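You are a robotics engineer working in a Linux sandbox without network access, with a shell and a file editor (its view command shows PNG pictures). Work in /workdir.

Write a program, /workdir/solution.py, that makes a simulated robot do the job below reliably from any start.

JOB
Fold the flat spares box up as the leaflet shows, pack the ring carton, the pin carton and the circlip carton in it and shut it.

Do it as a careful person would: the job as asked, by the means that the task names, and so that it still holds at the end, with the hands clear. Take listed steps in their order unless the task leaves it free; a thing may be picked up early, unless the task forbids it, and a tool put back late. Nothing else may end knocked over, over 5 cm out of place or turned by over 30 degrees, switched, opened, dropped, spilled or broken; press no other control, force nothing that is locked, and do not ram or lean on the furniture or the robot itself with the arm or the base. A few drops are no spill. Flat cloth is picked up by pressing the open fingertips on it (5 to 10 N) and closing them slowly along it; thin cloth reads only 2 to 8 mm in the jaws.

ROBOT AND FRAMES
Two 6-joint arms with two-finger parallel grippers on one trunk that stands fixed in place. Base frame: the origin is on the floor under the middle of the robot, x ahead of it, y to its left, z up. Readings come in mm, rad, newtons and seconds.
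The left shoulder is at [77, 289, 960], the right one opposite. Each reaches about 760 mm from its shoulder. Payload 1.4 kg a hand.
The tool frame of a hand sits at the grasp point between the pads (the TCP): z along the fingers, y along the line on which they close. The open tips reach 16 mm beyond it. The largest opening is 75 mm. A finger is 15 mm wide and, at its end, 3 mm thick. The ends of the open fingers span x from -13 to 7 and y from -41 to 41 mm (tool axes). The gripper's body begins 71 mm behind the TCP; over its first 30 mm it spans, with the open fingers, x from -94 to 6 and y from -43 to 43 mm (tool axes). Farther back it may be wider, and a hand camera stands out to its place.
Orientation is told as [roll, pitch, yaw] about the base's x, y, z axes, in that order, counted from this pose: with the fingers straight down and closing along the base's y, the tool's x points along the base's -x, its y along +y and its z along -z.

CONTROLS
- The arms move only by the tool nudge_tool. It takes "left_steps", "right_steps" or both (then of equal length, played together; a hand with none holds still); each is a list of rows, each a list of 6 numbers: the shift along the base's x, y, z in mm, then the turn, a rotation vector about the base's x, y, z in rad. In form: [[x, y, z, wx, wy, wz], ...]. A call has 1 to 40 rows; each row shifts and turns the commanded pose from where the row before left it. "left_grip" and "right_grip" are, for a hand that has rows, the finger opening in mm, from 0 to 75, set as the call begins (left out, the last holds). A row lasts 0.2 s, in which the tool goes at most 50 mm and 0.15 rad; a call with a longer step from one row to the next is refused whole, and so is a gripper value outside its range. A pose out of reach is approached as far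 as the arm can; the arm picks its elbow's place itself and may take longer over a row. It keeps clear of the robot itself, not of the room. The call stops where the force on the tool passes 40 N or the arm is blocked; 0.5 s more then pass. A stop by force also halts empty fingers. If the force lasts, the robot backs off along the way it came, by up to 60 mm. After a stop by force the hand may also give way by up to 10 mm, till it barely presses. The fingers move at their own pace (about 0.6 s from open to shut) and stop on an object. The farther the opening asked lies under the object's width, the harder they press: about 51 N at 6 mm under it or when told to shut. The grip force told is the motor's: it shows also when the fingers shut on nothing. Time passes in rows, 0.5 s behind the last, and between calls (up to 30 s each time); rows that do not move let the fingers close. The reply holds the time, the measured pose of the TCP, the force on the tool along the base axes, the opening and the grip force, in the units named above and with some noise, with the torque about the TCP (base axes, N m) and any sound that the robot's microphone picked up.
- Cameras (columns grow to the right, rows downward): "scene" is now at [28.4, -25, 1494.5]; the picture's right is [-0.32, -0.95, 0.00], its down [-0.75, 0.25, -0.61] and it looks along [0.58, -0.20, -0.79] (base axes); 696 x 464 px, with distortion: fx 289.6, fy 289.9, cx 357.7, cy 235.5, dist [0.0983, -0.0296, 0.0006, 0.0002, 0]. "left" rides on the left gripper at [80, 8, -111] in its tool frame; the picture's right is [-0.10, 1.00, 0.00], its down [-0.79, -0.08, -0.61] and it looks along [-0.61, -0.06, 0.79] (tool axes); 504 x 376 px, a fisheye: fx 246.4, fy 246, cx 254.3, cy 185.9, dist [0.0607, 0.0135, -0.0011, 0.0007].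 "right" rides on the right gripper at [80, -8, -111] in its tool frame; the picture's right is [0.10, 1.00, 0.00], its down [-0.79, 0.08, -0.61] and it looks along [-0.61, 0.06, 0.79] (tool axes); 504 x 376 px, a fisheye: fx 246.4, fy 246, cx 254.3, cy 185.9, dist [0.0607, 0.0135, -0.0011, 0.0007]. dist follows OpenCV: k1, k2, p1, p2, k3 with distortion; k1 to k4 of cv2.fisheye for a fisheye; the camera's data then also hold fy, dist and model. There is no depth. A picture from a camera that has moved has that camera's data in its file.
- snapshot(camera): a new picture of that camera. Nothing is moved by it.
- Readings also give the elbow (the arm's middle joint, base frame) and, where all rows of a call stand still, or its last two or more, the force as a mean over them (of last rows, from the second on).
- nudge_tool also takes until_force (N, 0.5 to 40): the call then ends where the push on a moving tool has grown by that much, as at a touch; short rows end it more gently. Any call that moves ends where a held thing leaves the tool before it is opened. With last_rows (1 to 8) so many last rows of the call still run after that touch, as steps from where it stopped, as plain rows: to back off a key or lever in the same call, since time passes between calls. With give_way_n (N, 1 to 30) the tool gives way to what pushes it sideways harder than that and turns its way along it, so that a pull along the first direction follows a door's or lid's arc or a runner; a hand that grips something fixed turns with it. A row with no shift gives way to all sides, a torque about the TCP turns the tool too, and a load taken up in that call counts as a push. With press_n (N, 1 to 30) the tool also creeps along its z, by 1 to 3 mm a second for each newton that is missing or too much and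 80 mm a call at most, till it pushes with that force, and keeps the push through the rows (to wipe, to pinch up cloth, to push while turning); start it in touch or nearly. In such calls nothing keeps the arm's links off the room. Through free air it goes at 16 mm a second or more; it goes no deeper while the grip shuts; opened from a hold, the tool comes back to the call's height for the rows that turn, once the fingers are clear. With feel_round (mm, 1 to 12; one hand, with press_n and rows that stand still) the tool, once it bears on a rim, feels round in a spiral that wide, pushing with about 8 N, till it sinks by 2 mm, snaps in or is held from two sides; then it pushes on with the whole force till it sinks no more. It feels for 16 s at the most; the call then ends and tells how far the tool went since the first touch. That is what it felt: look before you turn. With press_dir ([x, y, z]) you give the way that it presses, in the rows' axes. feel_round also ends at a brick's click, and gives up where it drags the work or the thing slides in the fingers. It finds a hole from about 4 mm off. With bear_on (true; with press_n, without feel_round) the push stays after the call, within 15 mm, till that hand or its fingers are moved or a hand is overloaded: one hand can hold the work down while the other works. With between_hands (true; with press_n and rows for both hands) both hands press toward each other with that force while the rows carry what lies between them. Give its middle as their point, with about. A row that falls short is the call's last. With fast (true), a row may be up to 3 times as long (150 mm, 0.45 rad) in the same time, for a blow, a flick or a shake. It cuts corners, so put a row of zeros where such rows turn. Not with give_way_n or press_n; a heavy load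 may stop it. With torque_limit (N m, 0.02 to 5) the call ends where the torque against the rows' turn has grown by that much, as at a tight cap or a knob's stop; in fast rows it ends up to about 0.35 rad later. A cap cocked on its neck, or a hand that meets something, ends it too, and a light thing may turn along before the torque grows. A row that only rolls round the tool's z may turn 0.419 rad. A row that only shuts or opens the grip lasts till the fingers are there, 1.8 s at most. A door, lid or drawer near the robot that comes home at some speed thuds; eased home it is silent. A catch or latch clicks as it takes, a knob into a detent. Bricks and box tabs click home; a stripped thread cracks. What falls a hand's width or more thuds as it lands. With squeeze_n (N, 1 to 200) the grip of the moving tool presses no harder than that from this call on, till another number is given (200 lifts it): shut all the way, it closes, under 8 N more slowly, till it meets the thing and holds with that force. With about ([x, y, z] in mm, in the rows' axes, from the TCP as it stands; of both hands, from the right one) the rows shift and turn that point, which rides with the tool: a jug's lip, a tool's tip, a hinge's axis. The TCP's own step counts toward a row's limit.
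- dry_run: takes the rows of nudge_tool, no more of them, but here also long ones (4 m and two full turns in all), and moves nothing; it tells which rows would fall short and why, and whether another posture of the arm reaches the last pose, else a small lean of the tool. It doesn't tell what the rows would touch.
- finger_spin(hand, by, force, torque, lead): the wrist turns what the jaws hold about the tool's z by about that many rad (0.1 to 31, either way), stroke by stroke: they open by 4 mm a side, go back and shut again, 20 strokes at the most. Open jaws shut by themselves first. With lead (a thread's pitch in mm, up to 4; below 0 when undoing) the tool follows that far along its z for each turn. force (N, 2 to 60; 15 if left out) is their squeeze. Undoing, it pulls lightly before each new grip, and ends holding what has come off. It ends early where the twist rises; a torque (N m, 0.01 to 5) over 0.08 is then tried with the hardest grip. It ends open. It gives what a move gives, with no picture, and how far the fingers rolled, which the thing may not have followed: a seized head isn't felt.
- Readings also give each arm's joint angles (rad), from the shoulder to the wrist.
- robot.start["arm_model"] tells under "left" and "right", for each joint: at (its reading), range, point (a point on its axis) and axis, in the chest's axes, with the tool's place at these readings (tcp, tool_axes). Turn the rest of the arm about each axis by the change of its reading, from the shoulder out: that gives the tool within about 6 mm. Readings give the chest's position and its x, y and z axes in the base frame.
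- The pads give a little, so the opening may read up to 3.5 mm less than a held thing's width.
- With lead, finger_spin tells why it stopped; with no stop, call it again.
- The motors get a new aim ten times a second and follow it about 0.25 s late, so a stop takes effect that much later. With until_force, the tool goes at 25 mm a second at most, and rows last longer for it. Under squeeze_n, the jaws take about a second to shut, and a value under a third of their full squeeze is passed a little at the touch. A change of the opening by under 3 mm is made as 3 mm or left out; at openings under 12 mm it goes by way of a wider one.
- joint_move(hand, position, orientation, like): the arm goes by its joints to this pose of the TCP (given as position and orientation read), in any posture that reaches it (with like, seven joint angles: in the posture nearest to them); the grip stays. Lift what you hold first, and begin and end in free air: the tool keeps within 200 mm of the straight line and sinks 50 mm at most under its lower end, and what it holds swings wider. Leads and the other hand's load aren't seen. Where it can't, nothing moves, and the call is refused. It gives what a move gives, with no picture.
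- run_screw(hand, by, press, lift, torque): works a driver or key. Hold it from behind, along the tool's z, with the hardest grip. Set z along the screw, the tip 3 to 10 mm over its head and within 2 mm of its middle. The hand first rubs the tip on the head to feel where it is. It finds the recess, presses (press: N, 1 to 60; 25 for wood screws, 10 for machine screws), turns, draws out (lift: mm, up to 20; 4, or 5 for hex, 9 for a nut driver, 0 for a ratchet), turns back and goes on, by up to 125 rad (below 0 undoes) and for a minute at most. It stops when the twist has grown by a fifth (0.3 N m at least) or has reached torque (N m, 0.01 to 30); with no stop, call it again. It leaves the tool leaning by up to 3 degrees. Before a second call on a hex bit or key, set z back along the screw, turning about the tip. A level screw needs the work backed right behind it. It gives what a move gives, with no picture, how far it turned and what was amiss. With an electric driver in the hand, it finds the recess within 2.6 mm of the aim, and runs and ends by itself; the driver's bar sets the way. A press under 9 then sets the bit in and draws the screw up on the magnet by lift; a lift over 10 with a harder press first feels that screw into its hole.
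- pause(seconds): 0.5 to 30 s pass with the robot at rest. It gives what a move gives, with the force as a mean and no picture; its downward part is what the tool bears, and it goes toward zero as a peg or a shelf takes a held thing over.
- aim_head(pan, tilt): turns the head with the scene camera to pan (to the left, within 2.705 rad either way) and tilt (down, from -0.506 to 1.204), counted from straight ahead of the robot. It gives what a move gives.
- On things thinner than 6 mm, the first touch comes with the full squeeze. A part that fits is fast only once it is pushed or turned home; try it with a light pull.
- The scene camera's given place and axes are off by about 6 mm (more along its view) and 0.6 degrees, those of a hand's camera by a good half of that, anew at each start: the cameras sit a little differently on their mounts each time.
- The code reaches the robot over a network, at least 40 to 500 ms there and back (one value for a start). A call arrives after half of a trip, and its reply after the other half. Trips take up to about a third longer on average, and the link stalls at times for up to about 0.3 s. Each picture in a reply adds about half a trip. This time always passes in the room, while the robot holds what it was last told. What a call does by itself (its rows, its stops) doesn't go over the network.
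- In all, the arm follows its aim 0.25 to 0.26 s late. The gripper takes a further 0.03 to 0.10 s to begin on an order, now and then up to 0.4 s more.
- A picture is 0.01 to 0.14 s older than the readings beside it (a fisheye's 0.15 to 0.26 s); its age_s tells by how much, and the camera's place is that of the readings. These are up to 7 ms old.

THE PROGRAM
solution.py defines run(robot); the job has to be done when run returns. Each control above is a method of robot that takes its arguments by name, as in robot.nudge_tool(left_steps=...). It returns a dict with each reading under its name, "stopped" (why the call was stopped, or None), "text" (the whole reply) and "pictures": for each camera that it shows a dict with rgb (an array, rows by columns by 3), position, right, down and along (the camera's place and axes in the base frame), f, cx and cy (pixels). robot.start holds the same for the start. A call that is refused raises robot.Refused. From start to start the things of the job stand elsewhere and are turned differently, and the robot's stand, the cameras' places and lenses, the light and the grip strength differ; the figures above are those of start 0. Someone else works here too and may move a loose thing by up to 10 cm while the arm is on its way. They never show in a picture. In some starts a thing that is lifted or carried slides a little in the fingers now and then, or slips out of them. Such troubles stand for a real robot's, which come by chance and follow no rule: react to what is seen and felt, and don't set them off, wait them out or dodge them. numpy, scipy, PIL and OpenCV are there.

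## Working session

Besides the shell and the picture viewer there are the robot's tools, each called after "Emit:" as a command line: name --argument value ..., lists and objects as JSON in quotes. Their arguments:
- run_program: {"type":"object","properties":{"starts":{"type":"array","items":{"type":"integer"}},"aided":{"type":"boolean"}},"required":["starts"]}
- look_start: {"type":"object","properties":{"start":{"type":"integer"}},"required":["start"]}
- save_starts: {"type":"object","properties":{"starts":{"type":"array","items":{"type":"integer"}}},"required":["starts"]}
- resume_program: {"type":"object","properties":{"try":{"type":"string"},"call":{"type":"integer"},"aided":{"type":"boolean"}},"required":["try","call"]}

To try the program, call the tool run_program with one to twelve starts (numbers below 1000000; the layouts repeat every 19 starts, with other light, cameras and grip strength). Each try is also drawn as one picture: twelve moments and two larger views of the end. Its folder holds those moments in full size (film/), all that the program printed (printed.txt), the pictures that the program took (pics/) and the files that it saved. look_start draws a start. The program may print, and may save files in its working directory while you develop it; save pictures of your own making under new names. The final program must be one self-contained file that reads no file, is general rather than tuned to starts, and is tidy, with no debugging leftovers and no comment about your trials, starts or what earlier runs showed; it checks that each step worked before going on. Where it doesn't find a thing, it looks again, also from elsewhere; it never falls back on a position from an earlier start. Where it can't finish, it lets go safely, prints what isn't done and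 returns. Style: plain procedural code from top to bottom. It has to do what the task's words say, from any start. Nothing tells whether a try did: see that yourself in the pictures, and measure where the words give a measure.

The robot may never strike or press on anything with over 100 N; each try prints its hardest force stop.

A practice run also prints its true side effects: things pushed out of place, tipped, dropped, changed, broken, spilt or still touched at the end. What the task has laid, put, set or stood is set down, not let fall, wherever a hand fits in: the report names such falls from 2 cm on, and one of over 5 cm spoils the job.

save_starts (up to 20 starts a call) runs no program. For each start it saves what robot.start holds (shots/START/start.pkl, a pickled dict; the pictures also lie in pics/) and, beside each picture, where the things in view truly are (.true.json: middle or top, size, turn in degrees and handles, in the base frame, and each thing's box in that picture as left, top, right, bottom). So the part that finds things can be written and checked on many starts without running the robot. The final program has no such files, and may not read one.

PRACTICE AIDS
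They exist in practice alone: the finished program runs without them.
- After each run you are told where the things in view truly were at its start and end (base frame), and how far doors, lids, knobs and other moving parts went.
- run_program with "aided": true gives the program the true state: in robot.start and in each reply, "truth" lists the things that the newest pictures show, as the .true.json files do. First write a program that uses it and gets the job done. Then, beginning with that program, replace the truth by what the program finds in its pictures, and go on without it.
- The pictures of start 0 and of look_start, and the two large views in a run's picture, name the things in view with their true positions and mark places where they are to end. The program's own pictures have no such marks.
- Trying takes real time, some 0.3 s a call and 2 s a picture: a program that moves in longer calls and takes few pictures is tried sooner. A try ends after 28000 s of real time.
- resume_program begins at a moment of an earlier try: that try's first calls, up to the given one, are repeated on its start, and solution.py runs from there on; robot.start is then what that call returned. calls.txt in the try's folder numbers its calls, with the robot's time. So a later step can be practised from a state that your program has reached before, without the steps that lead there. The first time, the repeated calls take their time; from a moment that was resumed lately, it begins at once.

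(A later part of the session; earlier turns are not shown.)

Emit:
run_program --starts '[5,12,9,20,36,37,27,33,32,29]' --aided true

```text
start 5: the program ran to its end; ended at 712 s after 320 calls; force stops 0; side effects: none; picture: runs/081_start5/film.png
truly, at the start (base frame, mm): flat spares box middle [367.0, 73.0, 741.0], turned 40.0 degrees; ring carton middle [548.0, -103.0, 749.0], turned 148.0 degrees; flat spares box inside top [366.0, 74.0, 743.0], turned 40.0 degrees; pin carton middle [608.0, 44.0, 750.0], turned 177.0 degrees; circlip carton middle [419.0, -175.0, 749.0], turned 180.0 degrees; flat spares box left front ear middle [338.0, -79.0, 741.0], turned to -0.0 degrees (shut 90.0, open 0.0); flat spares box back wall middle [306.0, 146.0, 741.0], turned to -0.0 degrees (shut 90.0, open 0.0); flat spares box left side middle [275.0, -5.0, 741.0], turned to 0.0 degrees (shut 90.0, open 0.0); flat spares box left back ear middle [214.0, 68.0, 741.0], turned to 0.0 degrees (shut 90.0, open 0.0); flat spares box lid middle [247.0, 215.0, 741.0], turned to 0.0 degrees (shut 90.0, open 0.0); flat spares box front wall middle [429.0, 0.0, 741.0], turned to -0.0 degrees (shut 90.0, open 0.0); flat spares box wall top middle [447.0, -21.0, 741.0], turned to -0.0 degrees (shut 90.0, open 0.0); flat spares box right back ear middle [398.0, 223.0, 741.0], turned to 0.0 degrees (shut 90.0, open 0.0); flat spares box inner wall middle [464.0, -42.0, 741.0], turned to 0.0 degrees (shut 90.0, open 0.0); flat spares box left lid wing middle [161.0, 147.0, 741.0], turned to 0.0 degrees (shut 90.0, open 0.0); flat spares box right side middle [460.0, 151.0, 741.0], turned to 0.0 degrees (shut 90.0, open 0.0)
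truly, at the end (base frame, mm): flat spares box middle [355.0, 30.0, 742.0], turned 14.0 degrees; ring carton middle [548.0, -103.0, 749.0], turned 148.0 degrees; flat spares box inside top [354.0, 32.0, 743.0], turned 14.0 degrees; pin carton middle [608.0, 44.0, 750.0], turned 177.0 degrees; circlip carton middle [419.0, -175.0, 749.0], turned 180.0 degrees; flat spares box inner wall middle [374.0, -44.0, 799.0], turned to 41.1 degrees (shut 90.0, open 0.0); flat spares box wall top middle [379.0, -65.0, 784.0], turned to 53.9 degrees (shut 90.0, open 0.0); flat spares box front wall middle [376.0, -53.0, 761.0], turned to 54.8 degrees (shut 90.0, open 0.0); flat spares box right front ear middle [444.0, -23.0, 771.0], turned to 79.1 degrees (shut 90.0, open 0.0); flat spares box left front ear middle [301.0, -60.0, 772.0], turned to 78.2 degrees (shut 90.0, open 0.0); flat spares box right side middle [453.0, 55.0, 765.0], turned to 77.6 degrees (shut 90.0, open 0.0); flat spares box left side middle [256.0, 5.0, 765.0], turned to 76.4 degrees (shut 90.0, open 0.0); flat spares box right back ear middle [410.0, 122.0, 770.0], turned to 74.6 degrees (shut 90.0, open 0.0); flat spares box left back ear middle [261.0, 86.0, 771.0], turned to 71.0 degrees (shut 90.0, open 0.0); flat spares box back wall middle [331.0, 123.0, 742.0], turned to 0.0 degrees (shut 90.0, open 0.0); leaflet middle [443.0, 395.0, 873.0], turned -34.0 degrees
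truly, parts that move: flat spares box left front ear turns from 90 (shut) to 0 (open) degrees: -0 at the start, -0 to 126.2 on the way, 78.2 at the end; flat spares box back wall turns from 90 (shut) to 0 (open) degrees: -0 at the start, -0.2 to 0.1 on the way, 0 at the end; flat spares box left side turns from 90 (shut) to 0 (open) degrees: 0 at the start, 0 to 130.8 on the way, 76.4 at the end; flat spares box left back ear turns from 90 (shut) to 0 (open) degrees: 0 at the start, 0 to 124.5 on the way, 71 at the end; flat spares box lid turns from 90 (shut) to 0 (open) degrees: 0 at the start, -0.1 to 0.1 on the way, -0 at the end; flat spares box front wall turns from 90 (shut) to 0 (open) degrees: -0 at the start, -0.1 to 96.4 on the way, 54.8 at the end; flat spares box wall top turns from 90 (shut) to 0 (open) degrees: -0 at the start, -0 to 98.2 on the way, 53.9 at the end; flat spares box right back ear turns from 90 (shut) to 0 (open) degrees: 0 at the start, -0.1 to 132 on the way, 74.6 at the end

start 12: the program ran to its end; ended at 1302 s after 563 calls; force stops 0; side effects: none; picture: runs/081_start12/film.png
truly, at the start (base frame, mm): flat spares box middle [449.0, 51.0, 741.0], turned -15.0 degrees; ring carton middle [368.0, -212.0, 749.0], turned -168.0 degrees; flat spares box inside top [449.0, 53.0, 743.0], turned -15.0 degrees; pin carton middle [533.0, -213.0, 750.0], turned 163.0 degrees; circlip carton middle [604.0, -146.0, 749.0], turned 81.0 degrees; flat spares box left side middle [333.0, 83.0, 741.0], turned to 0.0 degrees (shut 90.0, open 0.0); flat spares box left back ear middle [358.0, 175.0, 741.0], turned to 0.0 degrees (shut 90.0, open 0.0); flat spares box left front ear middle [307.0, -11.0, 741.0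], turned to -0.0 degrees (shut 90.0, open 0.0); flat spares box back wall middle [474.0, 143.0, 741.0], turned to -0.0 degrees (shut 90.0, open 0.0); flat spares box inner wall middle [409.0, -94.0, 741.0], turned to 0.0 degrees (shut 90.0, open 0.0); flat spares box front wall middle [423.0, -41.0, 741.0], turned to -0.0 degrees (shut 90.0, open 0.0); flat spares box left lid wing middle [393.0, 263.0, 741.0], turned to 0.0 degrees (shut 90.0, open 0.0); flat spares box wall top middle [416.0, -68.0, 741.0], turned to -0.0 degrees (shut 90.0, open 0.0); flat spares box lid middle [499.0, 231.0, 741.0], turned to 0.0 degrees (shut 90.0, open 0.0); flat spares box right side middle [565.0, 19.0, 741.0], turned to 0.0 degrees (shut 90.0, open 0.0); flat spares box right back ear middle [590.0, 111.0, 741.0], turned to 0.0 degrees (shut 90.0, open 0.0)
truly, at the end (base frame, mm): flat spares box middle [405.0, 46.0, 742.0], turned -32.0 degrees; ring carton middle [368.0, -212.0, 749.0], turned -168.0 degrees; flat spares box inside top [406.0, 48.0, 743.0], turned -32.0 degrees; pin carton middle [533.0, -213.0, 750.0], turned 163.0 degrees; circlip carton middle [604.0, -146.0, 749.0], turned 81.0 degrees; flat spares box left lid wing middle [413.0, 265.0, 742.0], turned to 0.0 degrees (shut 90.0, open 0.0); flat spares box left back ear middle [382.0, 150.0, 770.0], turned to 75.0 degrees (shut 90.0, open 0.0); flat spares box left side middle [320.0, 100.0, 765.0], turned to 80.3 degrees (shut 90.0, open 0.0); flat spares box lid middle [504.0, 204.0, 742.0], turned to -0.0 degrees (shut 90.0, open 0.0); flat spares box lid flap middle [550.0, 277.0, 741.0], turned to 0.0 degrees (shut 90.0, open 0.0); flat spares box back wall middle [456.0, 127.0, 742.0], turned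 to -0.0 degrees (shut 90.0, open 0.0); flat spares box wall top middle [354.0, -35.0, 785.0], turned to 53.9 degrees (shut 90.0, open 0.0); flat spares box right front ear middle [430.0, -51.0, 771.0], turned to 88.2 degrees (shut 90.0, open 0.0); flat spares box inner wall middle [367.0, -15.0, 796.0], turned to 49.4 degrees (shut 90.0, open 0.0); flat spares box left front ear middle [306.0, 23.0, 770.0], turned to 81.7 degrees (shut 90.0, open 0.0)
truly, parts that move: flat spares box left side turns from 90 (shut) to 0 (open) degrees: 0 at the start, 0 to 133.7 on the way, 80.3 at the end; flat spares box left back ear turns from 90 (shut) to 0 (open) degrees: 0 at the start, 0 to 129.5 on the way, 75 at the end; flat spares box left front ear turns from 90 (shut) to 0 (open) degrees: -0 at the start, -0 to 134.9 on the way, 81.7 at the end; flat spares box back wall turns from 90 (shut) to 0 (open) degrees: -0 at the start, -0.2 to 0.5 on the way, -0 at the end; flat spares box inner wall turns from 90 (shut) to 0 (open) degrees: 0 at the start, 0 to 88.3 on the way, 49.4 at the end; flat spares box front wall turns from 90 (shut) to 0 (open) degrees: -0 at the start, -0.1 to 101.5 on the way, 57.6 at the end; flat spares box left lid wing turns from 90 (shut) to 0 (open) degrees: 0 at the start, 0 to 0 on the way, 0 at the end; flat spares box wall top turns from 90 (shut) to 0 (open) degrees: -0 at the start, -0 to 98.2 on the way, 53.9 at the end

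start 9: the program ran to its end; ended at 1156 s after 510 calls; force stops 0; side effects: none; picture: runs/081_start9/film.png
truly, at the start (base frame, mm): flat spares box middle [494.0, 115.0, 741.0], turned 0.0 degrees; ring carton middle [457.0, -171.0, 749.0], turned -111.0 degrees; flat spares box inside top [494.0, 117.0, 743.0], turned 0.0 degrees; pin carton middle [669.0, -77.0, 750.0], turned 164.0 degrees; circlip carton middle [362.0, -132.0, 749.0], turned -41.0 degrees; flat spares box left side middle [374.0, 114.0, 741.0], turned to 0.0 degrees (shut 90.0, open 0.0); flat spares box left back ear middle [373.0, 210.0, 741.0], turned to 0.0 degrees (shut 90.0, open 0.0); flat spares box left front ear middle [374.0, 17.0, 741.0], turned to -0.0 degrees (shut 90.0, open 0.0); flat spares box left lid wing middle [383.0, 304.0, 741.0], turned to 0.0 degrees (shut 90.0, open 0.0); flat spares box inner wall middle [495.0, -35.0, 741.0], turned to 0.0 degrees (shut 90.0, open 0.0); flat spares box back wall middle [494.0, 211.0, 741.0], turned to -0.0 degrees (shut 90.0, open 0.0); flat spares box wall top middle [495.0, -8.0, 741.0], turned to -0.0 degrees (shut 90.0, open 0.0); flat spares box front wall middle [495.0, 19.0, 741.0], turned to -0.0 degrees (shut 90.0, open 0.0); flat spares box lid middle [493.0, 301.0, 741.0], turned to 0.0 degrees (shut 90.0, open 0.0); flat spares box right side middle [615.0, 116.0, 741.0], turned to 0.0 degrees (shut 90.0, open 0.0); flat spares box right back ear middle [614.0, 211.0, 741.0], turned to 0.0 degrees (shut 90.0, open 0.0)
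truly, at the end (base frame, mm): flat spares box middle [388.0, 88.0, 742.0], turned -9.0 degrees; ring carton middle [457.0, -171.0, 749.0], turned -111.0 degrees; flat spares box inside top [388.0, 90.0, 743.0], turned -9.0 degrees; pin carton middle [669.0, -77.0, 750.0], turned 164.0 degrees; circlip carton middle [362.0, -132.0, 749.0], turned -41.0 degrees; flat spares box inner wall middle [376.0, 17.0, 792.0], turned to 60.9 degrees (shut 90.0, open 0.0); flat spares box back wall middle [403.0, 183.0, 742.0], turned to -0.0 degrees (shut 90.0, open 0.0); flat spares box wall top middle [372.0, -7.0, 785.0], turned to 52.3 degrees (shut 90.0, open 0.0); flat spares box right back ear middle [470.0, 149.0, 768.0], turned to 80.3 degrees (shut 90.0, open 0.0); flat spares box front wall middle [374.0, 5.0, 762.0], turned to 56.7 degrees (shut 90.0, open 0.0); flat spares box right front ear middle [445.0, 7.0, 768.0], turned to 84.7 degrees (shut 90.0, open 0.0); flat spares box left back ear middle [328.0, 174.0, 767.0], turned to 76.3 degrees (shut 90.0, open 0.0); flat spares box right side middle [485.0, 73.0, 766.0], turned to 85.4 degrees (shut 90.0, open 0.0); flat spares box left front ear middle [308.0, 29.0, 768.0], turned to 84.7 degrees (shut 90.0, open 0.0); flat spares box left side middle [291.0, 104.0, 766.0], turned to 85.4 degrees (shut 90.0, open 0.0); flat spares box lid middle [417.0, 272.0, 741.0], turned to 0.0 degrees (shut 90.0, open 0.0)
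truly, parts that move: flat spares box left side turns from 90 (shut) to 0 (open) degrees: 0 at the start, 0 to 135.4 on the way, 85.4 at the end; flat spares box left back ear turns from 90 (shut) to 0 (open) degrees: 0 at the start, -2 to 132.5 on the way, 76.3 at the end; flat spares box left front ear turns from 90 (shut) to 0 (open) degrees: -0 at the start, -2 to 127.5 on the way, 84.7 at the end; flat spares box left lid wing turns from 90 (shut) to 0 (open) degrees: 0 at the start, 0 to 0 on the way, 0 at the end; flat spares box inner wall turns from 90 (shut) to 0 (open) degrees: 0 at the start, -1 to 111.3 on the way, 60.9 at the end; flat spares box back wall turns from 90 (shut) to 0 (open) degrees: -0 at the start, -0.2 to 0.1 on the way, -0 at the end; flat spares box wall top turns from 90 (shut) to 0 (open) degrees: -0 at the start, -0 to 97.5 on the way, 52.3 at the end; flat spares box front wall turns from 90 (shut) to 0 (open) degrees: -0 at the start, -0 to 98.3 on the way, 56.7 at the end

start 20: the program ran to its end; ended at 1161 s after 538 calls; force stops 1, the hardest at 40 N; side effects: none; picture: runs/081_start20/film.png
truly, at the start (base frame, mm): flat spares box middle [490.0, 120.0, 741.0], turned 4.0 degrees; ring carton middle [612.0, -178.0, 749.0], turned -52.0 degrees; flat spares box inside top [490.0, 122.0, 743.0], turned 4.0 degrees; pin carton middle [485.0, -88.0, 750.0], turned 15.0 degrees; circlip carton middle [445.0, -173.0, 749.0], turned -140.0 degrees; flat spares box left back ear middle [364.0, 207.0, 741.0], turned to 0.0 degrees (shut 90.0, open 0.0); flat spares box left side middle [370.0, 112.0, 741.0], turned to 0.0 degrees (shut 90.0, open 0.0); flat spares box left lid wing middle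 [368.0, 302.0, 741.0], turned to 0.0 degrees (shut 90.0, open 0.0); flat spares box back wall middle [484.0, 216.0, 741.0], turned to -0.0 degrees (shut 90.0, open 0.0); flat spares box left front ear middle [376.0, 15.0, 741.0], turned to -0.0 degrees (shut 90.0, open 0.0); flat spares box lid middle [478.0, 306.0, 741.0], turned to 0.0 degrees (shut 90.0, open 0.0); flat spares box front wall middle [497.0, 25.0, 741.0], turned to -0.0 degrees (shut 90.0, open 0.0); flat spares box inner wall middle [500.0, -30.0, 741.0], turned to -0.0 degrees (shut 90.0, open 0.0); flat spares box wall top middle [498.0, -3.0, 741.0], turned to -0.0 degrees (shut 90.0, open 0.0); flat spares box lid flap middle [473.0, 392.0, 741.0], turned to 0.0 degrees (shut 90.0, open 0.0); flat spares box right back ear middle [604.0, 223.0, 741.0], turned to 0.0 degrees (shut 90.0, open 0.0)
truly, at the end (base frame, mm): flat spares box middle [432.0, 125.0, 742.0], turned -1.0 degrees; ring carton middle [612.0, -178.0, 749.0], turned -52.0 degrees; flat spares box inside top [432.0, 127.0, 743.0], turned -1.0 degrees; pin carton middle [485.0, -88.0, 750.0], turned 15.0 degrees; circlip carton middle [445.0, -173.0, 749.0], turned -140.0 degrees; flat spares box left lid wing middle [324.0, 315.0, 742.0], turned to 0.0 degrees (shut 90.0, open 0.0); flat spares box lid flap middle [435.0, 397.0, 741.0], turned to 0.0 degrees (shut 90.0, open 0.0); flat spares box lid middle [434.0, 311.0, 741.0], turned to 0.0 degrees (shut 90.0, open 0.0); flat spares box left back ear middle [360.0, 200.0, 768.0], turned to 76.3 degrees (shut 90.0, open 0.0); flat spares box back wall middle [433.0, 221.0, 742.0], turned to -0.0 degrees (shut 90.0, open 0.0); flat spares box left side middle [333.0,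 126.0, 766.0], turned to 83.9 degrees (shut 90.0, open 0.0); flat spares box right back ear middle [505.0, 197.0, 768.0], turned to 81.6 degrees (shut 90.0, open 0.0); flat spares box right lid wing middle [544.0, 313.0, 742.0], turned to 0.6 degrees (shut 90.0, open 0.0); flat spares box left front ear middle [362.0, 55.0, 768.0], turned to 84.1 degrees (shut 90.0, open 0.0); flat spares box inner wall middle [432.0, 54.0, 793.0], turned to 60.3 degrees (shut 90.0, open 0.0); flat spares box right side middle [531.0, 124.0, 766.0], turned to 83.9 degrees (shut 90.0, open 0.0)
truly, parts that move: flat spares box left back ear turns from 90 (shut) to 0 (open) degrees: 0 at the start, 0 to 131.5 on the way, 76.3 at the end; flat spares box left side turns from 90 (shut) to 0 (open) degrees: 0 at the start, 0 to 131.5 on the way, 83.9 at the end; flat spares box left lid wing turns from 90 (shut) to 0 (open) degrees: 0 at the start, 0 to 0 on the way, 0 at the end; flat spares box back wall turns from 90 (shut) to 0 (open) degrees: -0 at the start, -0.5 to 0.3 on the way, -0 at the end; flat spares box left front ear turns from 90 (shut) to 0 (open) degrees: -0 at the start, -0 to 130.8 on the way, 84.1 at the end; flat spares box lid turns from 90 (shut) to 0 (open) degrees: 0 at the start, 0 to 0.2 on the way, 0 at the end; flat spares box front wall turns from 90 (shut) to 0 (open) degrees: -0 at the start, -0 to 99.5 on the way, 58.7 at the end; flat spares box inner wall turns from 90 (shut) to 0 (open) degrees: -0 at the start, -1.2 to 111.5 on the way, 60.3 at the end

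start 36: the program ran to its end; ended at 943 s after 491 calls; force stops 0; side effects: kit box is still touched; picture: runs/081_start36/film.png
truly, at the start (base frame, mm): flat spares box middle [427.0, 135.0, 741.0], turned 36.0 degrees; ring carton middle [315.0, -131.0, 749.0], turned -164.0 degrees; flat spares box inside top [426.0, 136.0, 743.0], turned 36.0 degrees; pin carton middle [535.0, -163.0, 750.0], turned -39.0 degrees; circlip carton middle [515.0, -101.0, 749.0], turned -160.0 degrees; flat spares box left back ear middle [274.0, 142.0, 741.0], turned to 0.0 degrees (shut 90.0, open 0.0); flat spares box left front ear middle [386.0, -15.0, 741.0], turned to -0.0 degrees (shut 90.0, open 0.0); flat spares box back wall middle [371.0, 213.0, 741.0], turned to -0.0 degrees (shut 90.0, open 0.0); flat spares box left lid wing middle [227.0, 224.0, 741.0], turned to 0.0 degrees (shut 90.0, open 0.0); flat spares box left side middle [329.0, 65.0, 741.0], turned to 0.0 degrees (shut 90.0, open 0.0); flat spares box lid middle [319.0, 286.0, 741.0], turned to -0.0 degrees (shut 90.0, open 0.0); flat spares box inner wall middle [515.0, 13.0, 741.0], turned to -0.0 degrees (shut 90.0, open 0.0); flat spares box lid flap middle [268.0, 356.0, 741.0], turned to 0.0 degrees (shut 90.0, open 0.0); flat spares box wall top middle [499.0, 35.0, 741.0], turned to -0.0 degrees (shut 90.0, open 0.0); flat spares box right back ear middle [469.0, 283.0, 741.0], turned to 0.0 degrees (shut 90.0, open 0.0); flat spares box front wall middle [483.0, 57.0, 741.0], turned to -0.0 degrees (shut 90.0, open 0.0)
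truly, at the end (base frame, mm): flat spares box middle [409.0, 103.0, 741.0], turned 1.0 degrees; ring carton middle [315.0, -131.0, 749.0], turned -164.0 degrees; flat spares box inside top [409.0, 104.0, 743.0], turned 1.0 degrees; pin carton middle [535.0, -163.0, 750.0], turned -39.0 degrees; circlip carton middle [515.0, -101.0, 749.0], turned -160.0 degrees; flat spares box inner wall middle [410.0, 28.0, 793.0], turned to 60.6 degrees (shut 90.0, open 0.0); flat spares box back wall middle [407.0, 198.0, 742.0], turned to 0.0 degrees (shut 90.0, open 0.0); flat spares box wall top middle [411.0, 4.0, 784.0], turned to 51.5 degrees (shut 90.0, open 0.0); flat spares box front wall middle [410.0, 17.0, 761.0], turned to 54.4 degrees (shut 90.0, open 0.0); flat spares box left back ear middle [335.0, 177.0, 768.0], turned to 74.2 degrees (shut 90.0, open 0.0); flat spares box right front ear middle [480.0, 33.0, 768.0], turned to 84.8 degrees (shut 90.0, open 0.0); flat spares box right back ear middle [480.0, 178.0, 768.0], turned to 76.9 degrees (shut 90.0, open 0.0); flat spares box left side middle [310.0, 101.0, 766.0], turned to 84.3 degrees (shut 90.0, open 0.0); flat spares box left front ear middle [340.0, 30.0, 768.0], turned to 83.5 degrees (shut 90.0, open 0.0); flat spares box right side middle [508.0, 104.0, 766.0], turned to 84.0 degrees (shut 90.0, open 0.0); flat spares box lid middle [406.0, 289.0, 742.0], turned to -0.0 degrees (shut 90.0, open 0.0)
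truly, parts that move: flat spares box left back ear turns from 90 (shut) to 0 (open) degrees: 0 at the start, -0.4 to 131 on the way, 74.2 at the end; flat spares box left front ear turns from 90 (shut) to 0 (open) degrees: -0 at the start, -0.4 to 126.6 on the way, 83.5 at the end; flat spares box back wall turns from 90 (shut) to 0 (open) degrees: -0 at the start, -0 to -0 on the way, 0 at the end; flat spares box left lid wing turns from 90 (shut) to 0 (open) degrees: 0 at the start, 0 to 0 on the way, 0 at the end; flat spares box left side turns from 90 (shut) to 0 (open) degrees: 0 at the start, 0 to 134.3 on the way, 84.3 at the end; flat spares box lid turns from 90 (shut) to 0 (open) degrees: -0 at the start, -0 to -0 on the way, -0 at the end; flat spares box inner wall turns from 90 (shut) to 0 (open) degrees: -0 at the start, -0.8 to 111.5 on the way, 60.6 at the end; flat spares box lid flap turns from 90 (shut) to 0 (open) degrees: 0 at the start, 0 to 0 on the way, 0 at the end

start 37: the program ran to its end; ended at 976 s after 401 calls; force stops 0; side effects: kit box is still touched; picture: runs/081_start37/film.png
truly, at the start (base frame, mm): flat spares box middle [338.0, 138.0, 741.0], turned 24.0 degrees; ring carton middle [473.0, -67.0, 749.0], turned -132.0 degrees; flat spares box inside top [338.0, 140.0, 743.0], turned 24.0 degrees; pin carton middle [530.0, -123.0, 750.0], turned 74.0 degrees; circlip carton middle [567.0, -29.0, 749.0], turned 55.0 degrees; flat spares box back wall middle [300.0, 226.0, 741.0], turned to -0.0 degrees (shut 90.0, open 0.0); flat spares box right back ear middle [410.0, 274.0, 741.0], turned to 0.0 degrees (shut 90.0, open 0.0); flat spares box right side middle [449.0, 187.0, 741.0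], turned to 0.0 degrees (shut 90.0, open 0.0); flat spares box lid middle [263.0, 309.0, 741.0], turned to -0.0 degrees (shut 90.0, open 0.0); flat spares box left back ear middle [190.0, 177.0, 741.0], turned to 0.0 degrees (shut 90.0, open 0.0); flat spares box right lid wing middle [363.0, 356.0, 741.0], turned to 0.0 degrees (shut 90.0, open 0.0); flat spares box front wall middle [377.0, 51.0, 741.0], turned to -0.0 degrees (shut 90.0, open 0.0); flat spares box left side middle [228.0, 90.0, 741.0], turned to 0.0 degrees (shut 90.0, open 0.0); flat spares box right front ear middle [488.0, 98.0, 741.0], turned to -0.0 degrees (shut 90.0, open 0.0); flat spares box wall top middle [388.0, 26.0, 741.0], turned to -0.0 degrees (shut 90.0, open 0.0); flat spares box left lid wing middle [161.0, 267.0, 741.0], turned to 0.0 degrees (shut 90.0, open 0.0)
truly, at the end (base frame, mm): flat spares box middle [337.0, 118.0, 741.0], turned 29.0 degrees; ring carton middle [473.0, -67.0, 749.0], turned -132.0 degrees; flat spares box inside top [336.0, 119.0, 743.0], turned 29.0 degrees; pin carton middle [530.0, -123.0, 750.0], turned 74.0 degrees; circlip carton middle [567.0, -29.0, 749.0], turned 55.0 degrees; flat spares box right side middle [427.0, 169.0, 765.0], turned to 73.1 degrees (shut 90.0, open 0.0); flat spares box right back ear middle [370.0, 219.0, 772.0], turned to 81.4 degrees (shut 90.0, open 0.0); flat spares box inner wall middle [407.0, -5.0, 777.0], turned to 1.4 degrees (shut 90.0, open 0.0); flat spares box wall top middle [396.0, 14.0, 762.0], turned to 10.7 degrees (shut 90.0, open 0.0); flat spares box front wall middle [383.0, 36.0, 751.0], turned to 22.2 degrees (shut 90.0, open 0.0); flat spares box back wall middle [290.0, 201.0, 741.0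], turned to 0.0 degrees (shut 90.0, open 0.0); flat spares box right front ear middle [443.0, 88.0, 772.0], turned to 70.2 degrees (shut 90.0, open 0.0); flat spares box left front ear middle [310.0, 16.0, 771.0], turned to 76.2 degrees (shut 90.0, open 0.0); flat spares box left back ear middle [233.0, 147.0, 770.0], turned to 71.8 degrees (shut 90.0, open 0.0); flat spares box left side middle [249.0, 68.0, 765.0], turned to 78.7 degrees (shut 90.0, open 0.0); flat spares box right lid wing middle [340.0, 337.0, 742.0], turned to 0.2 degrees (shut 90.0, open 0.0)
truly, parts that move: flat spares box back wall turns from 90 (shut) to 0 (open) degrees: -0 at the start, -0.5 to 0.2 on the way, 0 at the end; flat spares box right back ear turns from 90 (shut) to 0 (open) degrees: 0 at the start, -0.7 to 140.9 on the way, 81.4 at the end; flat spares box right side turns from 90 (shut) to 0 (open) degrees: 0 at the start, 0 to 134.5 on the way, 73.1 at the end; flat spares box lid turns from 90 (shut) to 0 (open) degrees: -0 at the start, -0 to 0.1 on the way, -0 at the end; flat spares box left back ear turns from 90 (shut) to 0 (open) degrees: 0 at the start, -2.3 to 125.6 on the way, 71.8 at the end; flat spares box right lid wing turns from 90 (shut) to 0 (open) degrees: 0 at the start, 0 to 0.2 on the way, 0.2 at the end; flat spares box front wall turns from 90 (shut) to 0 (open) degrees: -0 at the start, -0 to 44.3 on the way, 22.2 at the end; flat spares box left side turns from 90 (shut) to 0 (open) degrees: 0 at the start, 0 to 135.5 on the way, 78.7 at the end

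start 27: the program ran to its end; ended at 1190 s after 561 calls; force stops 0; side effects: kit rings was dropped, not set down; ring carton was let fall 59 cm into its place; picture: runs/081_start27/film.png
truly, at the start (base frame, mm): flat spares box middle [317.0, 106.0, 741.0], turned -22.0 degrees; ring carton middle [224.0, -187.0, 749.0], turned -103.0 degrees; flat spares box inside top [318.0, 108.0, 743.0], turned -22.0 degrees; pin carton middle [206.0, -80.0, 750.0], turned -97.0 degrees; circlip carton middle [395.0, -174.0, 749.0], turned -171.0 degrees; flat spares box back wall middle [353.0, 195.0, 741.0], turned to -0.0 degrees (shut 90.0, open 0.0); flat spares box left side middle [205.0, 151.0, 741.0], turned to 0.0 degrees (shut 90.0, open 0.0); flat spares box front wall middle [282.0, 17.0, 741.0], turned to -0.0 degrees (shut 90.0, open 0.0); flat spares box left back ear middle [240.0, 239.0, 741.0], turned to 0.0 degrees (shut 90.0, open 0.0); flat spares box inner wall middle [262.0, -33.0, 741.0], turned to -0.0 degrees (shut 90.0, open 0.0); flat spares box right side middle [430.0, 62.0, 741.0], turned to 0.0 degrees (shut 90.0, open 0.0); flat spares box wall top middle [272.0, -8.0, 741.0], turned to -0.0 degrees (shut 90.0, open 0.0); flat spares box right back ear middle [464.0, 151.0, 741.0], turned to 0.0 degrees (shut 90.0, open 0.0); flat spares box left front ear middle [170.0, 60.0, 741.0], turned to -0.0 degrees (shut 90.0, open 0.0); flat spares box lid middle [386.0, 280.0, 741.0], turned to -0.0 degrees (shut 90.0, open 0.0); flat spares box right front ear middle [394.0, -28.0, 741.0], turned to -0.0 degrees (shut 90.0, open 0.0)
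truly, at the end (base frame, mm): flat spares box middle [412.0, -2.0, 741.0], turned 22.0 degrees; ring carton middle [290.0, -403.0, 151.0], turned -132.0 degrees; flat spares box inside top [411.0, 0.0, 743.0], turned 22.0 degrees; pin carton middle [206.0, -80.0, 750.0], turned -97.0 degrees; circlip carton middle [395.0, -174.0, 749.0], turned -171.0 degrees; flat spares box lid flap middle [325.0, 214.0, 844.0], turned to 56.2 degrees (shut 90.0, open 0.0); flat spares box right lid wing middle [435.0, 188.0, 808.0], turned to 89.5 degrees (shut 90.0, open 0.0); flat spares box lid middle [347.0, 160.0, 791.0], turned to 12.7 degrees (shut 90.0, open 0.0); flat spares box left lid wing middle [263.0, 119.0, 808.0], turned to 87.8 degrees (shut 90.0, open 0.0); flat spares box left front ear middle [374.0, -90.0, 766.0], turned to 89.6 degrees (shut 90.0, open 0.0); leaflet middle [634.0, 200.0, 873.0], turned -90.0 degrees; flat spares box back wall middle [377.0, 86.0, 749.0], turned to 18.1 degrees (shut 90.0, open 0.0); flat spares box right back ear middle [450.0, 91.0, 766.0], turned to 83.3 degrees (shut 90.0, open 0.0); flat spares box wall top middle [437.0, -65.0, 790.0], turned to 79.7 degrees (shut 90.0, open 0.0); flat spares box front wall middle [439.0, -68.0, 766.0], turned to 89.5 degrees (shut 90.0, open 0.0); flat spares box inner wall middle [436.0, -62.0, 767.0], turned to 99.3 degrees (shut 90.0, open 0.0)
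truly, parts that move: flat spares box back wall turns from 90 (shut) to 0 (open) degrees: -0 at the start, -0.5 to 90.5 on the way, 18.1 at the end; flat spares box left side turns from 90 (shut) to 0 (open) degrees: 0 at the start, 0 to 134.2 on the way, 88.8 at the end; flat spares box front wall turns from 90 (shut) to 0 (open) degrees: -0 at the start, -0.1 to 96.7 on the way, 89.5 at the end; flat spares box left back ear turns from 90 (shut) to 0 (open) degrees: 0 at the start, -0.2 to 151.3 on the way, 88.5 at the end; flat spares box inner wall turns from 90 (shut) to 0 (open) degrees: -0 at the start, -0.1 to 109.6 on the way, 99.3 at the end; flat spares box right side turns from 90 (shut) to 0 (open) degrees: 0 at the start, 0 to 134.5 on the way, 88.8 at the end; flat spares box wall top turns from 90 (shut) to 0 (open) degrees: -0 at the start, -0 to 95.2 on the way, 79.7 at the end; flat spares box right back ear turns from 90 (shut) to 0 (open) degrees: 0 at the start, -0.6 to 142.8 on the way, 83.3 at the end

start 33: the program ran to its end; ended at 850 s after 378 calls; force stops 0; side effects: none; picture: runs/081_start33/film.png
truly, at the start (base frame, mm): flat spares box middle [301.0, 43.0, 741.0], turned 7.0 degrees; ring carton middle [238.0, -277.0, 749.0], turned -94.0 degrees; flat spares box inside top [301.0, 45.0, 743.0], turned 7.0 degrees; pin carton middle [200.0, -173.0, 750.0], turned 138.0 degrees; circlip carton middle [333.0, -280.0, 749.0], turned -172.0 degrees; flat spares box front wall middle [312.0, -52.0, 741.0], turned to -0.0 degrees (shut 90.0, open 0.0); flat spares box left side middle [181.0, 29.0, 741.0], turned to 0.0 degrees (shut 90.0, open 0.0); flat spares box wall top middle [315.0, -79.0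, 741.0], turned to -0.0 degrees (shut 90.0, open 0.0); flat spares box left front ear middle [192.0, -68.0, 741.0], turned to -0.0 degrees (shut 90.0, open 0.0); flat spares box back wall middle [290.0, 138.0, 741.0], turned to -0.0 degrees (shut 90.0, open 0.0); flat spares box inner wall middle [318.0, -106.0, 741.0], turned to -0.0 degrees (shut 90.0, open 0.0); flat spares box right side middle [421.0, 57.0, 741.0], turned to 0.0 degrees (shut 90.0, open 0.0); flat spares box left back ear middle [170.0, 124.0, 741.0], turned to 0.0 degrees (shut 90.0, open 0.0); flat spares box right front ear middle [432.0, -40.0, 741.0], turned to -0.0 degrees (shut 90.0, open 0.0); flat spares box right back ear middle [410.0, 151.0, 741.0], turned to 0.0 degrees (shut 90.0, open 0.0); flat spares box lid middle [280.0, 228.0, 741.0], turned to -0.0 degrees (shut 90.0, open 0.0)
truly, at the end (base frame, mm): flat spares box middle [362.0, -3.0, 742.0], turned 21.0 degrees; ring carton middle [238.0, -277.0, 749.0], turned -94.0 degrees; flat spares box inside top [362.0, -2.0, 743.0], turned 21.0 degrees; pin carton middle [200.0, -173.0, 750.0], turned 138.0 degrees; circlip carton middle [333.0, -280.0, 749.0], turned -172.0 degrees; flat spares box inner wall middle [389.0, -73.0, 797.0], turned to 44.5 degrees (shut 90.0, open 0.0); flat spares box wall top middle [398.0, -94.0, 784.0], turned to 55.2 degrees (shut 90.0, open 0.0); flat spares box front wall middle [393.0, -83.0, 761.0], turned to 55.5 degrees (shut 90.0, open 0.0); flat spares box right front ear middle [457.0, -45.0, 771.0], turned to 80.2 degrees (shut 90.0, open 0.0); flat spares box left front ear middle [320.0, -98.0, 771.0], turned to 79.4 degrees (shut 90.0, open 0.0); flat spares box right side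 middle [456.0, 33.0, 765.0], turned to 79.0 degrees (shut 90.0, open 0.0); flat spares box right back ear middle [406.0, 91.0, 770.0], turned to 80.8 degrees (shut 90.0, open 0.0); flat spares box left side middle [268.0, -40.0, 765.0], turned to 77.8 degrees (shut 90.0, open 0.0); flat spares box back wall middle [328.0, 86.0, 742.0], turned to 0.0 degrees (shut 90.0, open 0.0); flat spares box left back ear middle [265.0, 38.0, 771.0], turned to 78.1 degrees (shut 90.0, open 0.0); leaflet middle [611.0, 130.0, 873.0], turned -87.0 degrees
truly, parts that move: flat spares box front wall turns from 90 (shut) to 0 (open) degrees: -0 at the start, -0.1 to 97.2 on the way, 55.5 at the end; flat spares box left side turns from 90 (shut) to 0 (open) degrees: 0 at the start, 0 to 131.1 on the way, 77.8 at the end; flat spares box wall top turns from 90 (shut) to 0 (open) degrees: -0 at the start, -0 to 98.1 on the way, 55.2 at the end; flat spares box left front ear turns from 90 (shut) to 0 (open) degrees: -0 at the start, -0 to 129.6 on the way, 79.4 at the end; flat spares box back wall turns from 90 (shut) to 0 (open) degrees: -0 at the start, -0.2 to 0.1 on the way, 0 at the end; flat spares box inner wall turns from 90 (shut) to 0 (open) degrees: -0 at the start, -0 to 79.9 on the way, 44.5 at the end; flat spares box right side turns from 90 (shut) to 0 (open) degrees: 0 at the start, 0 to 134.4 on the way, 79 at the end; flat spares box left back ear turns from 90 (shut) to 0 (open) degrees: 0 at the start, 0 to 136.1 on the way, 78.1 at the end

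start 32: the program ran to its end; ended at 949 s after 429 calls; force stops 0; side effects: none; picture: runs/081_start32/film.png
truly, at the start (base frame, mm): flat spares box middle [459.0, 157.0, 741.0], turned 20.0 degrees; ring carton middle [509.0, -105.0, 749.0], turned 111.0 degrees; flat spares box inside top [458.0, 159.0, 743.0], turned 20.0 degrees; pin carton middle [408.0, -192.0, 750.0], turned -41.0 degrees; circlip carton middle [630.0, -114.0, 749.0], turned -91.0 degrees; flat spares box left side middle [345.0, 117.0, 741.0], turned to 0.0 degrees (shut 90.0, open 0.0); flat spares box left back ear middle [314.0, 206.0, 741.0], turned to 0.0 degrees (shut 90.0, open 0.0); flat spares box left front ear middle [378.0, 25.0, 741.0], turned to -0.0 degrees (shut 90.0, open 0.0); flat spares box back wall middle [427.0, 247.0, 741.0], turned to -0.0 degrees (shut 90.0, open 0.0); flat spares box left lid wing middle [292.0, 299.0, 741.0], turned to 0.0 degrees (shut 90.0, open 0.0); flat spares box front wall middle [491.0, 67.0, 741.0], turned to -0.0 degrees (shut 90.0, open 0.0); flat spares box wall top middle [500.0, 41.0, 741.0], turned to -0.0 degrees (shut 90.0, open 0.0); flat spares box lid middle [397.0, 333.0, 741.0], turned to -0.0 degrees (shut 90.0, open 0.0); flat spares box inner wall middle [509.0, 16.0, 741.0], turned to -0.0 degrees (shut 90.0, open 0.0); flat spares box right side middle [573.0, 197.0, 741.0], turned to 0.0 degrees (shut 90.0, open 0.0); flat spares box right back ear middle [541.0, 287.0, 741.0], turned to 0.0 degrees (shut 90.0, open 0.0)
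truly, at the end (base frame, mm): flat spares box middle [400.0, 96.0, 742.0], turned 14.0 degrees; ring carton middle [509.0, -105.0, 749.0], turned 111.0 degrees; flat spares box inside top [399.0, 98.0, 743.0], turned 14.0 degrees; pin carton middle [369.0, -129.0, 750.0], turned -43.0 degrees; circlip carton middle [630.0, -114.0, 749.0], turned -91.0 degrees; flat spares box inner wall middle [417.0, 24.0, 795.0], turned to 55.3 degrees (shut 90.0, open 0.0); flat spares box wall top middle [423.0, 1.0, 785.0], turned to 51.8 degrees (shut 90.0, open 0.0); flat spares box front wall middle [420.0, 13.0, 762.0], turned to 56.0 degrees (shut 90.0, open 0.0); flat spares box left front ear middle [348.0, 9.0, 770.0], turned to 82.9 degrees (shut 90.0, open 0.0); flat spares box right front ear middle [486.0, 43.0, 769.0], turned to 82.2 degrees (shut 90.0, open 0.0); flat spares box left side middle [303.0, 72.0, 765.0], turned to 81.5 degrees (shut 90.0, open 0.0); flat spares box right side middle [497.0, 120.0, 765.0], turned to 81.8 degrees (shut 90.0, open 0.0); flat spares box left back ear middle [311.0, 149.0, 769.0], turned to 80.6 degrees (shut 90.0, open 0.0); flat spares box right back ear middle [454.0, 183.0, 769.0], turned to 81.8 degrees (shut 90.0, open 0.0); flat spares box back wall middle [377.0, 189.0, 741.0], turned to -0.0 degrees (shut 90.0, open 0.0); flat spares box lid middle [355.0, 277.0, 741.0], turned to 0.0 degrees (shut 90.0, open 0.0)
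truly, parts that move: flat spares box left side turns from 90 (shut) to 0 (open) degrees: 0 at the start, 0 to 133.7 on the way, 81.5 at the end; flat spares box left back ear turns from 90 (shut) to 0 (open) degrees: 0 at the start, 0 to 140.2 on the way, 80.6 at the end; flat spares box left front ear turns from 90 (shut) to 0 (open) degrees: -0 at the start, -0 to 140.7 on the way, 82.9 at the end; flat spares box back wall turns from 90 (shut) to 0 (open) degrees: -0 at the start, -0.7 to 0.1 on the way, -0 at the end; flat spares box left lid wing turns from 90 (shut) to 0 (open) degrees: 0 at the start, 0 to 0 on the way, 0 at the end; flat spares box front wall turns from 90 (shut) to 0 (open) degrees: -0 at the start, -0 to 96.7 on the way, 56 at the end; flat spares box wall top turns from 90 (shut) to 0 (open) degrees: -0 at the start, -0 to 98.1 on the way, 51.8 at the end; flat spares box lid turns from 90 (shut) to 0 (open) degrees: -0 at the start, -0 to 0.1 on the way, 0 at the end

start 29: the program ran to its end; ended at 1716 s after 819 calls; force stops 0; side effects: none; picture: runs/081_start29/film.png
truly, at the start (base frame, mm): flat spares box middle [331.0, 113.0, 741.0], turned 15.0 degrees; ring carton middle [319.0, -183.0, 749.0], turned 128.0 degrees; flat spares box inside top [331.0, 114.0, 743.0], turned 15.0 degrees; pin carton middle [199.0, -94.0, 750.0], turned -164.0 degrees; circlip carton middle [416.0, -123.0, 749.0], turned 89.0 degrees; flat spares box left side middle [214.0, 82.0, 741.0], turned to 0.0 degrees (shut 90.0, open 0.0); flat spares box left front ear middle [239.0, -12.0, 741.0], turned to -0.0 degrees (shut 90.0, open 0.0); flat spares box front wall middle [355.0, 20.0, 741.0], turned to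 -0.0 degrees (shut 90.0, open 0.0); flat spares box left back ear middle [191.0, 175.0, 741.0], turned to 0.0 degrees (shut 90.0, open 0.0); flat spares box back wall middle [307.0, 205.0, 741.0], turned to -0.0 degrees (shut 90.0, open 0.0); flat spares box wall top middle [362.0, -7.0, 741.0], turned to -0.0 degrees (shut 90.0, open 0.0); flat spares box inner wall middle [369.0, -33.0, 741.0], turned to -0.0 degrees (shut 90.0, open 0.0); flat spares box right side middle [448.0, 143.0, 741.0], turned to 0.0 degrees (shut 90.0, open 0.0); flat spares box left lid wing middle [177.0, 268.0, 741.0], turned to 0.0 degrees (shut 90.0, open 0.0); flat spares box lid middle [284.0, 293.0, 741.0], turned to -0.0 degrees (shut 90.0, open 0.0); flat spares box right front ear middle [472.0, 49.0, 741.0], turned to -0.0 degrees (shut 90.0, open 0.0)
truly, at the end (base frame, mm): flat spares box middle [414.0, 50.0, 741.0], turned 1.0 degrees; flat spares box inside top [414.0, 51.0, 743.0], turned 1.0 degrees; flat spares box left back ear middle [344.0, 117.0, 766.0], turned to 89.6 degrees (shut 90.0, open 0.0); flat spares box back wall middle [413.0, 122.0, 766.0], turned to 87.5 degrees (shut 90.0, open 0.0); leaflet middle [616.0, 176.0, 873.0], turned -90.0 degrees; flat spares box lid middle [414.0, 57.0, 787.0], turned to 94.6 degrees (shut 90.0, open 0.0); flat spares box left lid wing middle [322.0, 53.0, 769.0], turned to 87.8 degrees (shut 90.0, open 0.0); flat spares box left side middle [318.0, 48.0, 766.0], turned to 89.6 degrees (shut 90.0, open 0.0)
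truly, parts that move: flat spares box left side turns from 90 (shut) to 0 (open) degrees: 0 at the start, 0 to 133.7 on the way, 89.6 at the end; flat spares box left front ear turns from 90 (shut) to 0 (open) degrees: -0 at the start, -0.1 to 134 on the way, 89.6 at the end; flat spares box front wall turns from 90 (shut) to 0 (open) degrees: -0 at the start, -0 to 98.2 on the way, 89.5 at the end; flat spares box left back ear turns from 90 (shut) to 0 (open) degrees: 0 at the start, -0.1 to 156.7 on the way, 89.6 at the end; flat spares box back wall turns from 90 (shut) to 0 (open) degrees: -0 at the start, -0.7 to 90.6 on the way, 87.5 at the end; flat spares box wall top turns from 90 (shut) to 0 (open) degrees: -0 at the start, -0 to 98.7 on the way, 78.8 at the end; flat spares box inner wall turns from 90 (shut) to 0 (open) degrees: -0 at the start, -1.4 to 110.4 on the way, 100.2 at the end; flat spares box right side turns from 90 (shut) to 0 (open) degrees: 0 at the start, 0 to 134.2 on the way, 89.6 at the end
```

```bash
cd /workdir; ./p "" 130 '!!|--- (end|fail)|Error|stopped'
```

```text
== 081_start12
 388 !! the inner wall was not caught  s- 77 fe- 80 s+ 77 fe+ 89 fr 58 rim 55 in 39
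   [428] stopped in row 9 (right hand): the held thing left the tool; the commanded pose is now the measured one
   [429] stopped in row 8 (right hand): the held thing left the tool; the commanded pose is now the measured one
 434 !! the inner wall was not caught  s- 77 fe- 80 s+ 77 fe+ 88 fr 58 in 42
 471 !! the inner wall was not caught  s- 78 fe- 80 s+ 77 fe+ 88 fr 58 in 45
 512 !! the inner wall was not caught  fe- 89 fe+ 89 fr 84 rim 66 in 56
   [550] stopped in row 4 (right hand): the held thing left the tool; the commanded pose is now the measured one
 555 !! the inner wall was not caught  s- 80 fe- 82 s+ 78 fe+ 88 fr 58 in 49
 563 !! the inner wall's tabs have not clicked home 
--- fail at call 563, clock 1301
== 081_start20
 356 !! the box does not look as it should  s- 82 fe- 83 s+ 82 fe+ 83 fr 58 in 57
 392 !! the box does not look as it should  s- 83 fe- 84 s+ 83 fe+ 84 fr 58
   [419] stopped in row 4 (right hand): the held thing left the tool; the commanded pose is now the measured one
 455 !! the box does not look as it should 
   [495] stopped in row 5 (right hand): the force on the tool passed its limit at 40 N (the readings are from after the stop); the
 495 !! the right hand was stopped at the box  fr 58 rim 53 in 67
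 530 !! the box does not look as it should  s- 84 fe- 84 fe+ 84 fr 59
 538 !! the inner wall's tabs have not clicked home 
--- fail at call 538, clock 1160
== 081_start27
   [307] stopped in row 9 (right hand): the held thing left the tool; the commanded pose is now the measured one
 313 !! the inner wall was not caught  fe- 80 s+ 78 fe+ 79 fr 55 rim 55 in 41
   [372] stopped in row 8 (right hand): the held thing left the tool; the commanded pose is now the measured one
 391 !! the left hand met something on its way 
 561 !! the ring carton was not found 
--- fail at call 561, clock 1190
== 081_start29
 314 !! the inner wall was not caught  s- 78 fe- 80 s+ 79 fe+ 80 fr 56 in 40
   [341] stopped in row 5 (right hand): the held thing left the tool; the commanded pose is now the measured one
 346 !! the inner wall was not caught  fe- 89 fe+ 89 fr 83 rim 67 in 56
   [379] stopped in row 6 (right hand): the held thing left the tool; the commanded pose is now the measured one
 388 !! the box does not look as it should  s- 83 fe- 83 s+ 83 fe+ 83 fr 57 rim 52 in 57
 402 !! the box does not look as it should 
 510 !! the hands cannot get at the box 
 518 !! the hands cannot get at the box 
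 522 !! the hands cannot get at the box 
   [659] stopped in row 3 (right hand): the held thing left the tool; the commanded pose is now the measured one
 660 !! a carton is not in the jaws 
--- end at call 815, clock 1700
== 081_start32
 353 !! the inner wall was not caught  s- 88 fe- 89 s+ 88 fe+ 89 fr 86 rim 75 in 55
 387 !! the inner wall was not caught  s- 79 fe- 83 s+ 80 fe+ 81 fr 56 in 51
   [416] stopped in row 5 (right hand): the held thing left the tool; the commanded pose is now the measured one
 426 !! the box does not look as it should  s- 82 fe- 83 s+ 82 fe+ 82 fr 56 in 55
 429 !! the left hand met something on its way 
--- fail at call 429, clock 949
== 081_start33
 343 !! the inner wall was not caught  s- 88 fe- 89 s+ 88 fe+ 89 fr 82 rim 72 in 48
   [370] stopped in row 7 (right hand): the held thing left the tool; the commanded pose is now the measured one
 375 !! the inner wall was not caught  s- 78 fe- 80 s+ 79 fe+ 80 fr 56 in 44
 378 !! the left hand met something on its way 
--- fail at call 378, clock 850
== 081_start36
 325 !! the inner wall was not caught  s- 88 fe- 89 s+ 88 fe+ 89 fr 84 rim 74 in 52
 355 !! the inner wall was not caught  fe- 89 fe+ 89 fr 85 rim 67 in 60
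 426 !! the box does not look as it should 
 491 !! the inner wall's tabs have not clicked home 
--- fail at call 491, clock 942
== 081_start37
 401 !! the front wall does not come up 
--- fail at call 401, clock 974
== 081_start5
   [312] stopped in row 6 (right hand): the held thing left the tool; the commanded pose is now the measured one
 317 !! the inner wall was not caught  fe- 78 fe+ 79 fr 55 in 41
 320 !! the left hand met something on its way 
--- fail at call 320, clock 712
== 081_start9
 324 !! the inner wall was not caught  s- 80 fe- 81 s+ 79 fe+ 80 fr 56 rim 56 in 38
 354 !! the inner wall was not caught  fe- 89 fe+ 89 fr 83 rim 68 in 56
 391 !! the box does not look as it should  s- 84 fe- 84 s+ 84 fe+ 84 fr 57 rim 53 in 57
   [418] stopped in row 4 (right hand): the held thing left the tool; the commanded pose is now the measured one
 452 !! the box does not look as it should  s- 85 fe- 84 s+ 85 fe+ 84 fr 56 rim 53 in 60
   [474] stopped in row 4 (right hand): the held thing left the tool; the commanded pose is now the measured one
 510 !! the inner wall's tabs have not clicked home 
--- fail at call 510, clock 1154
```

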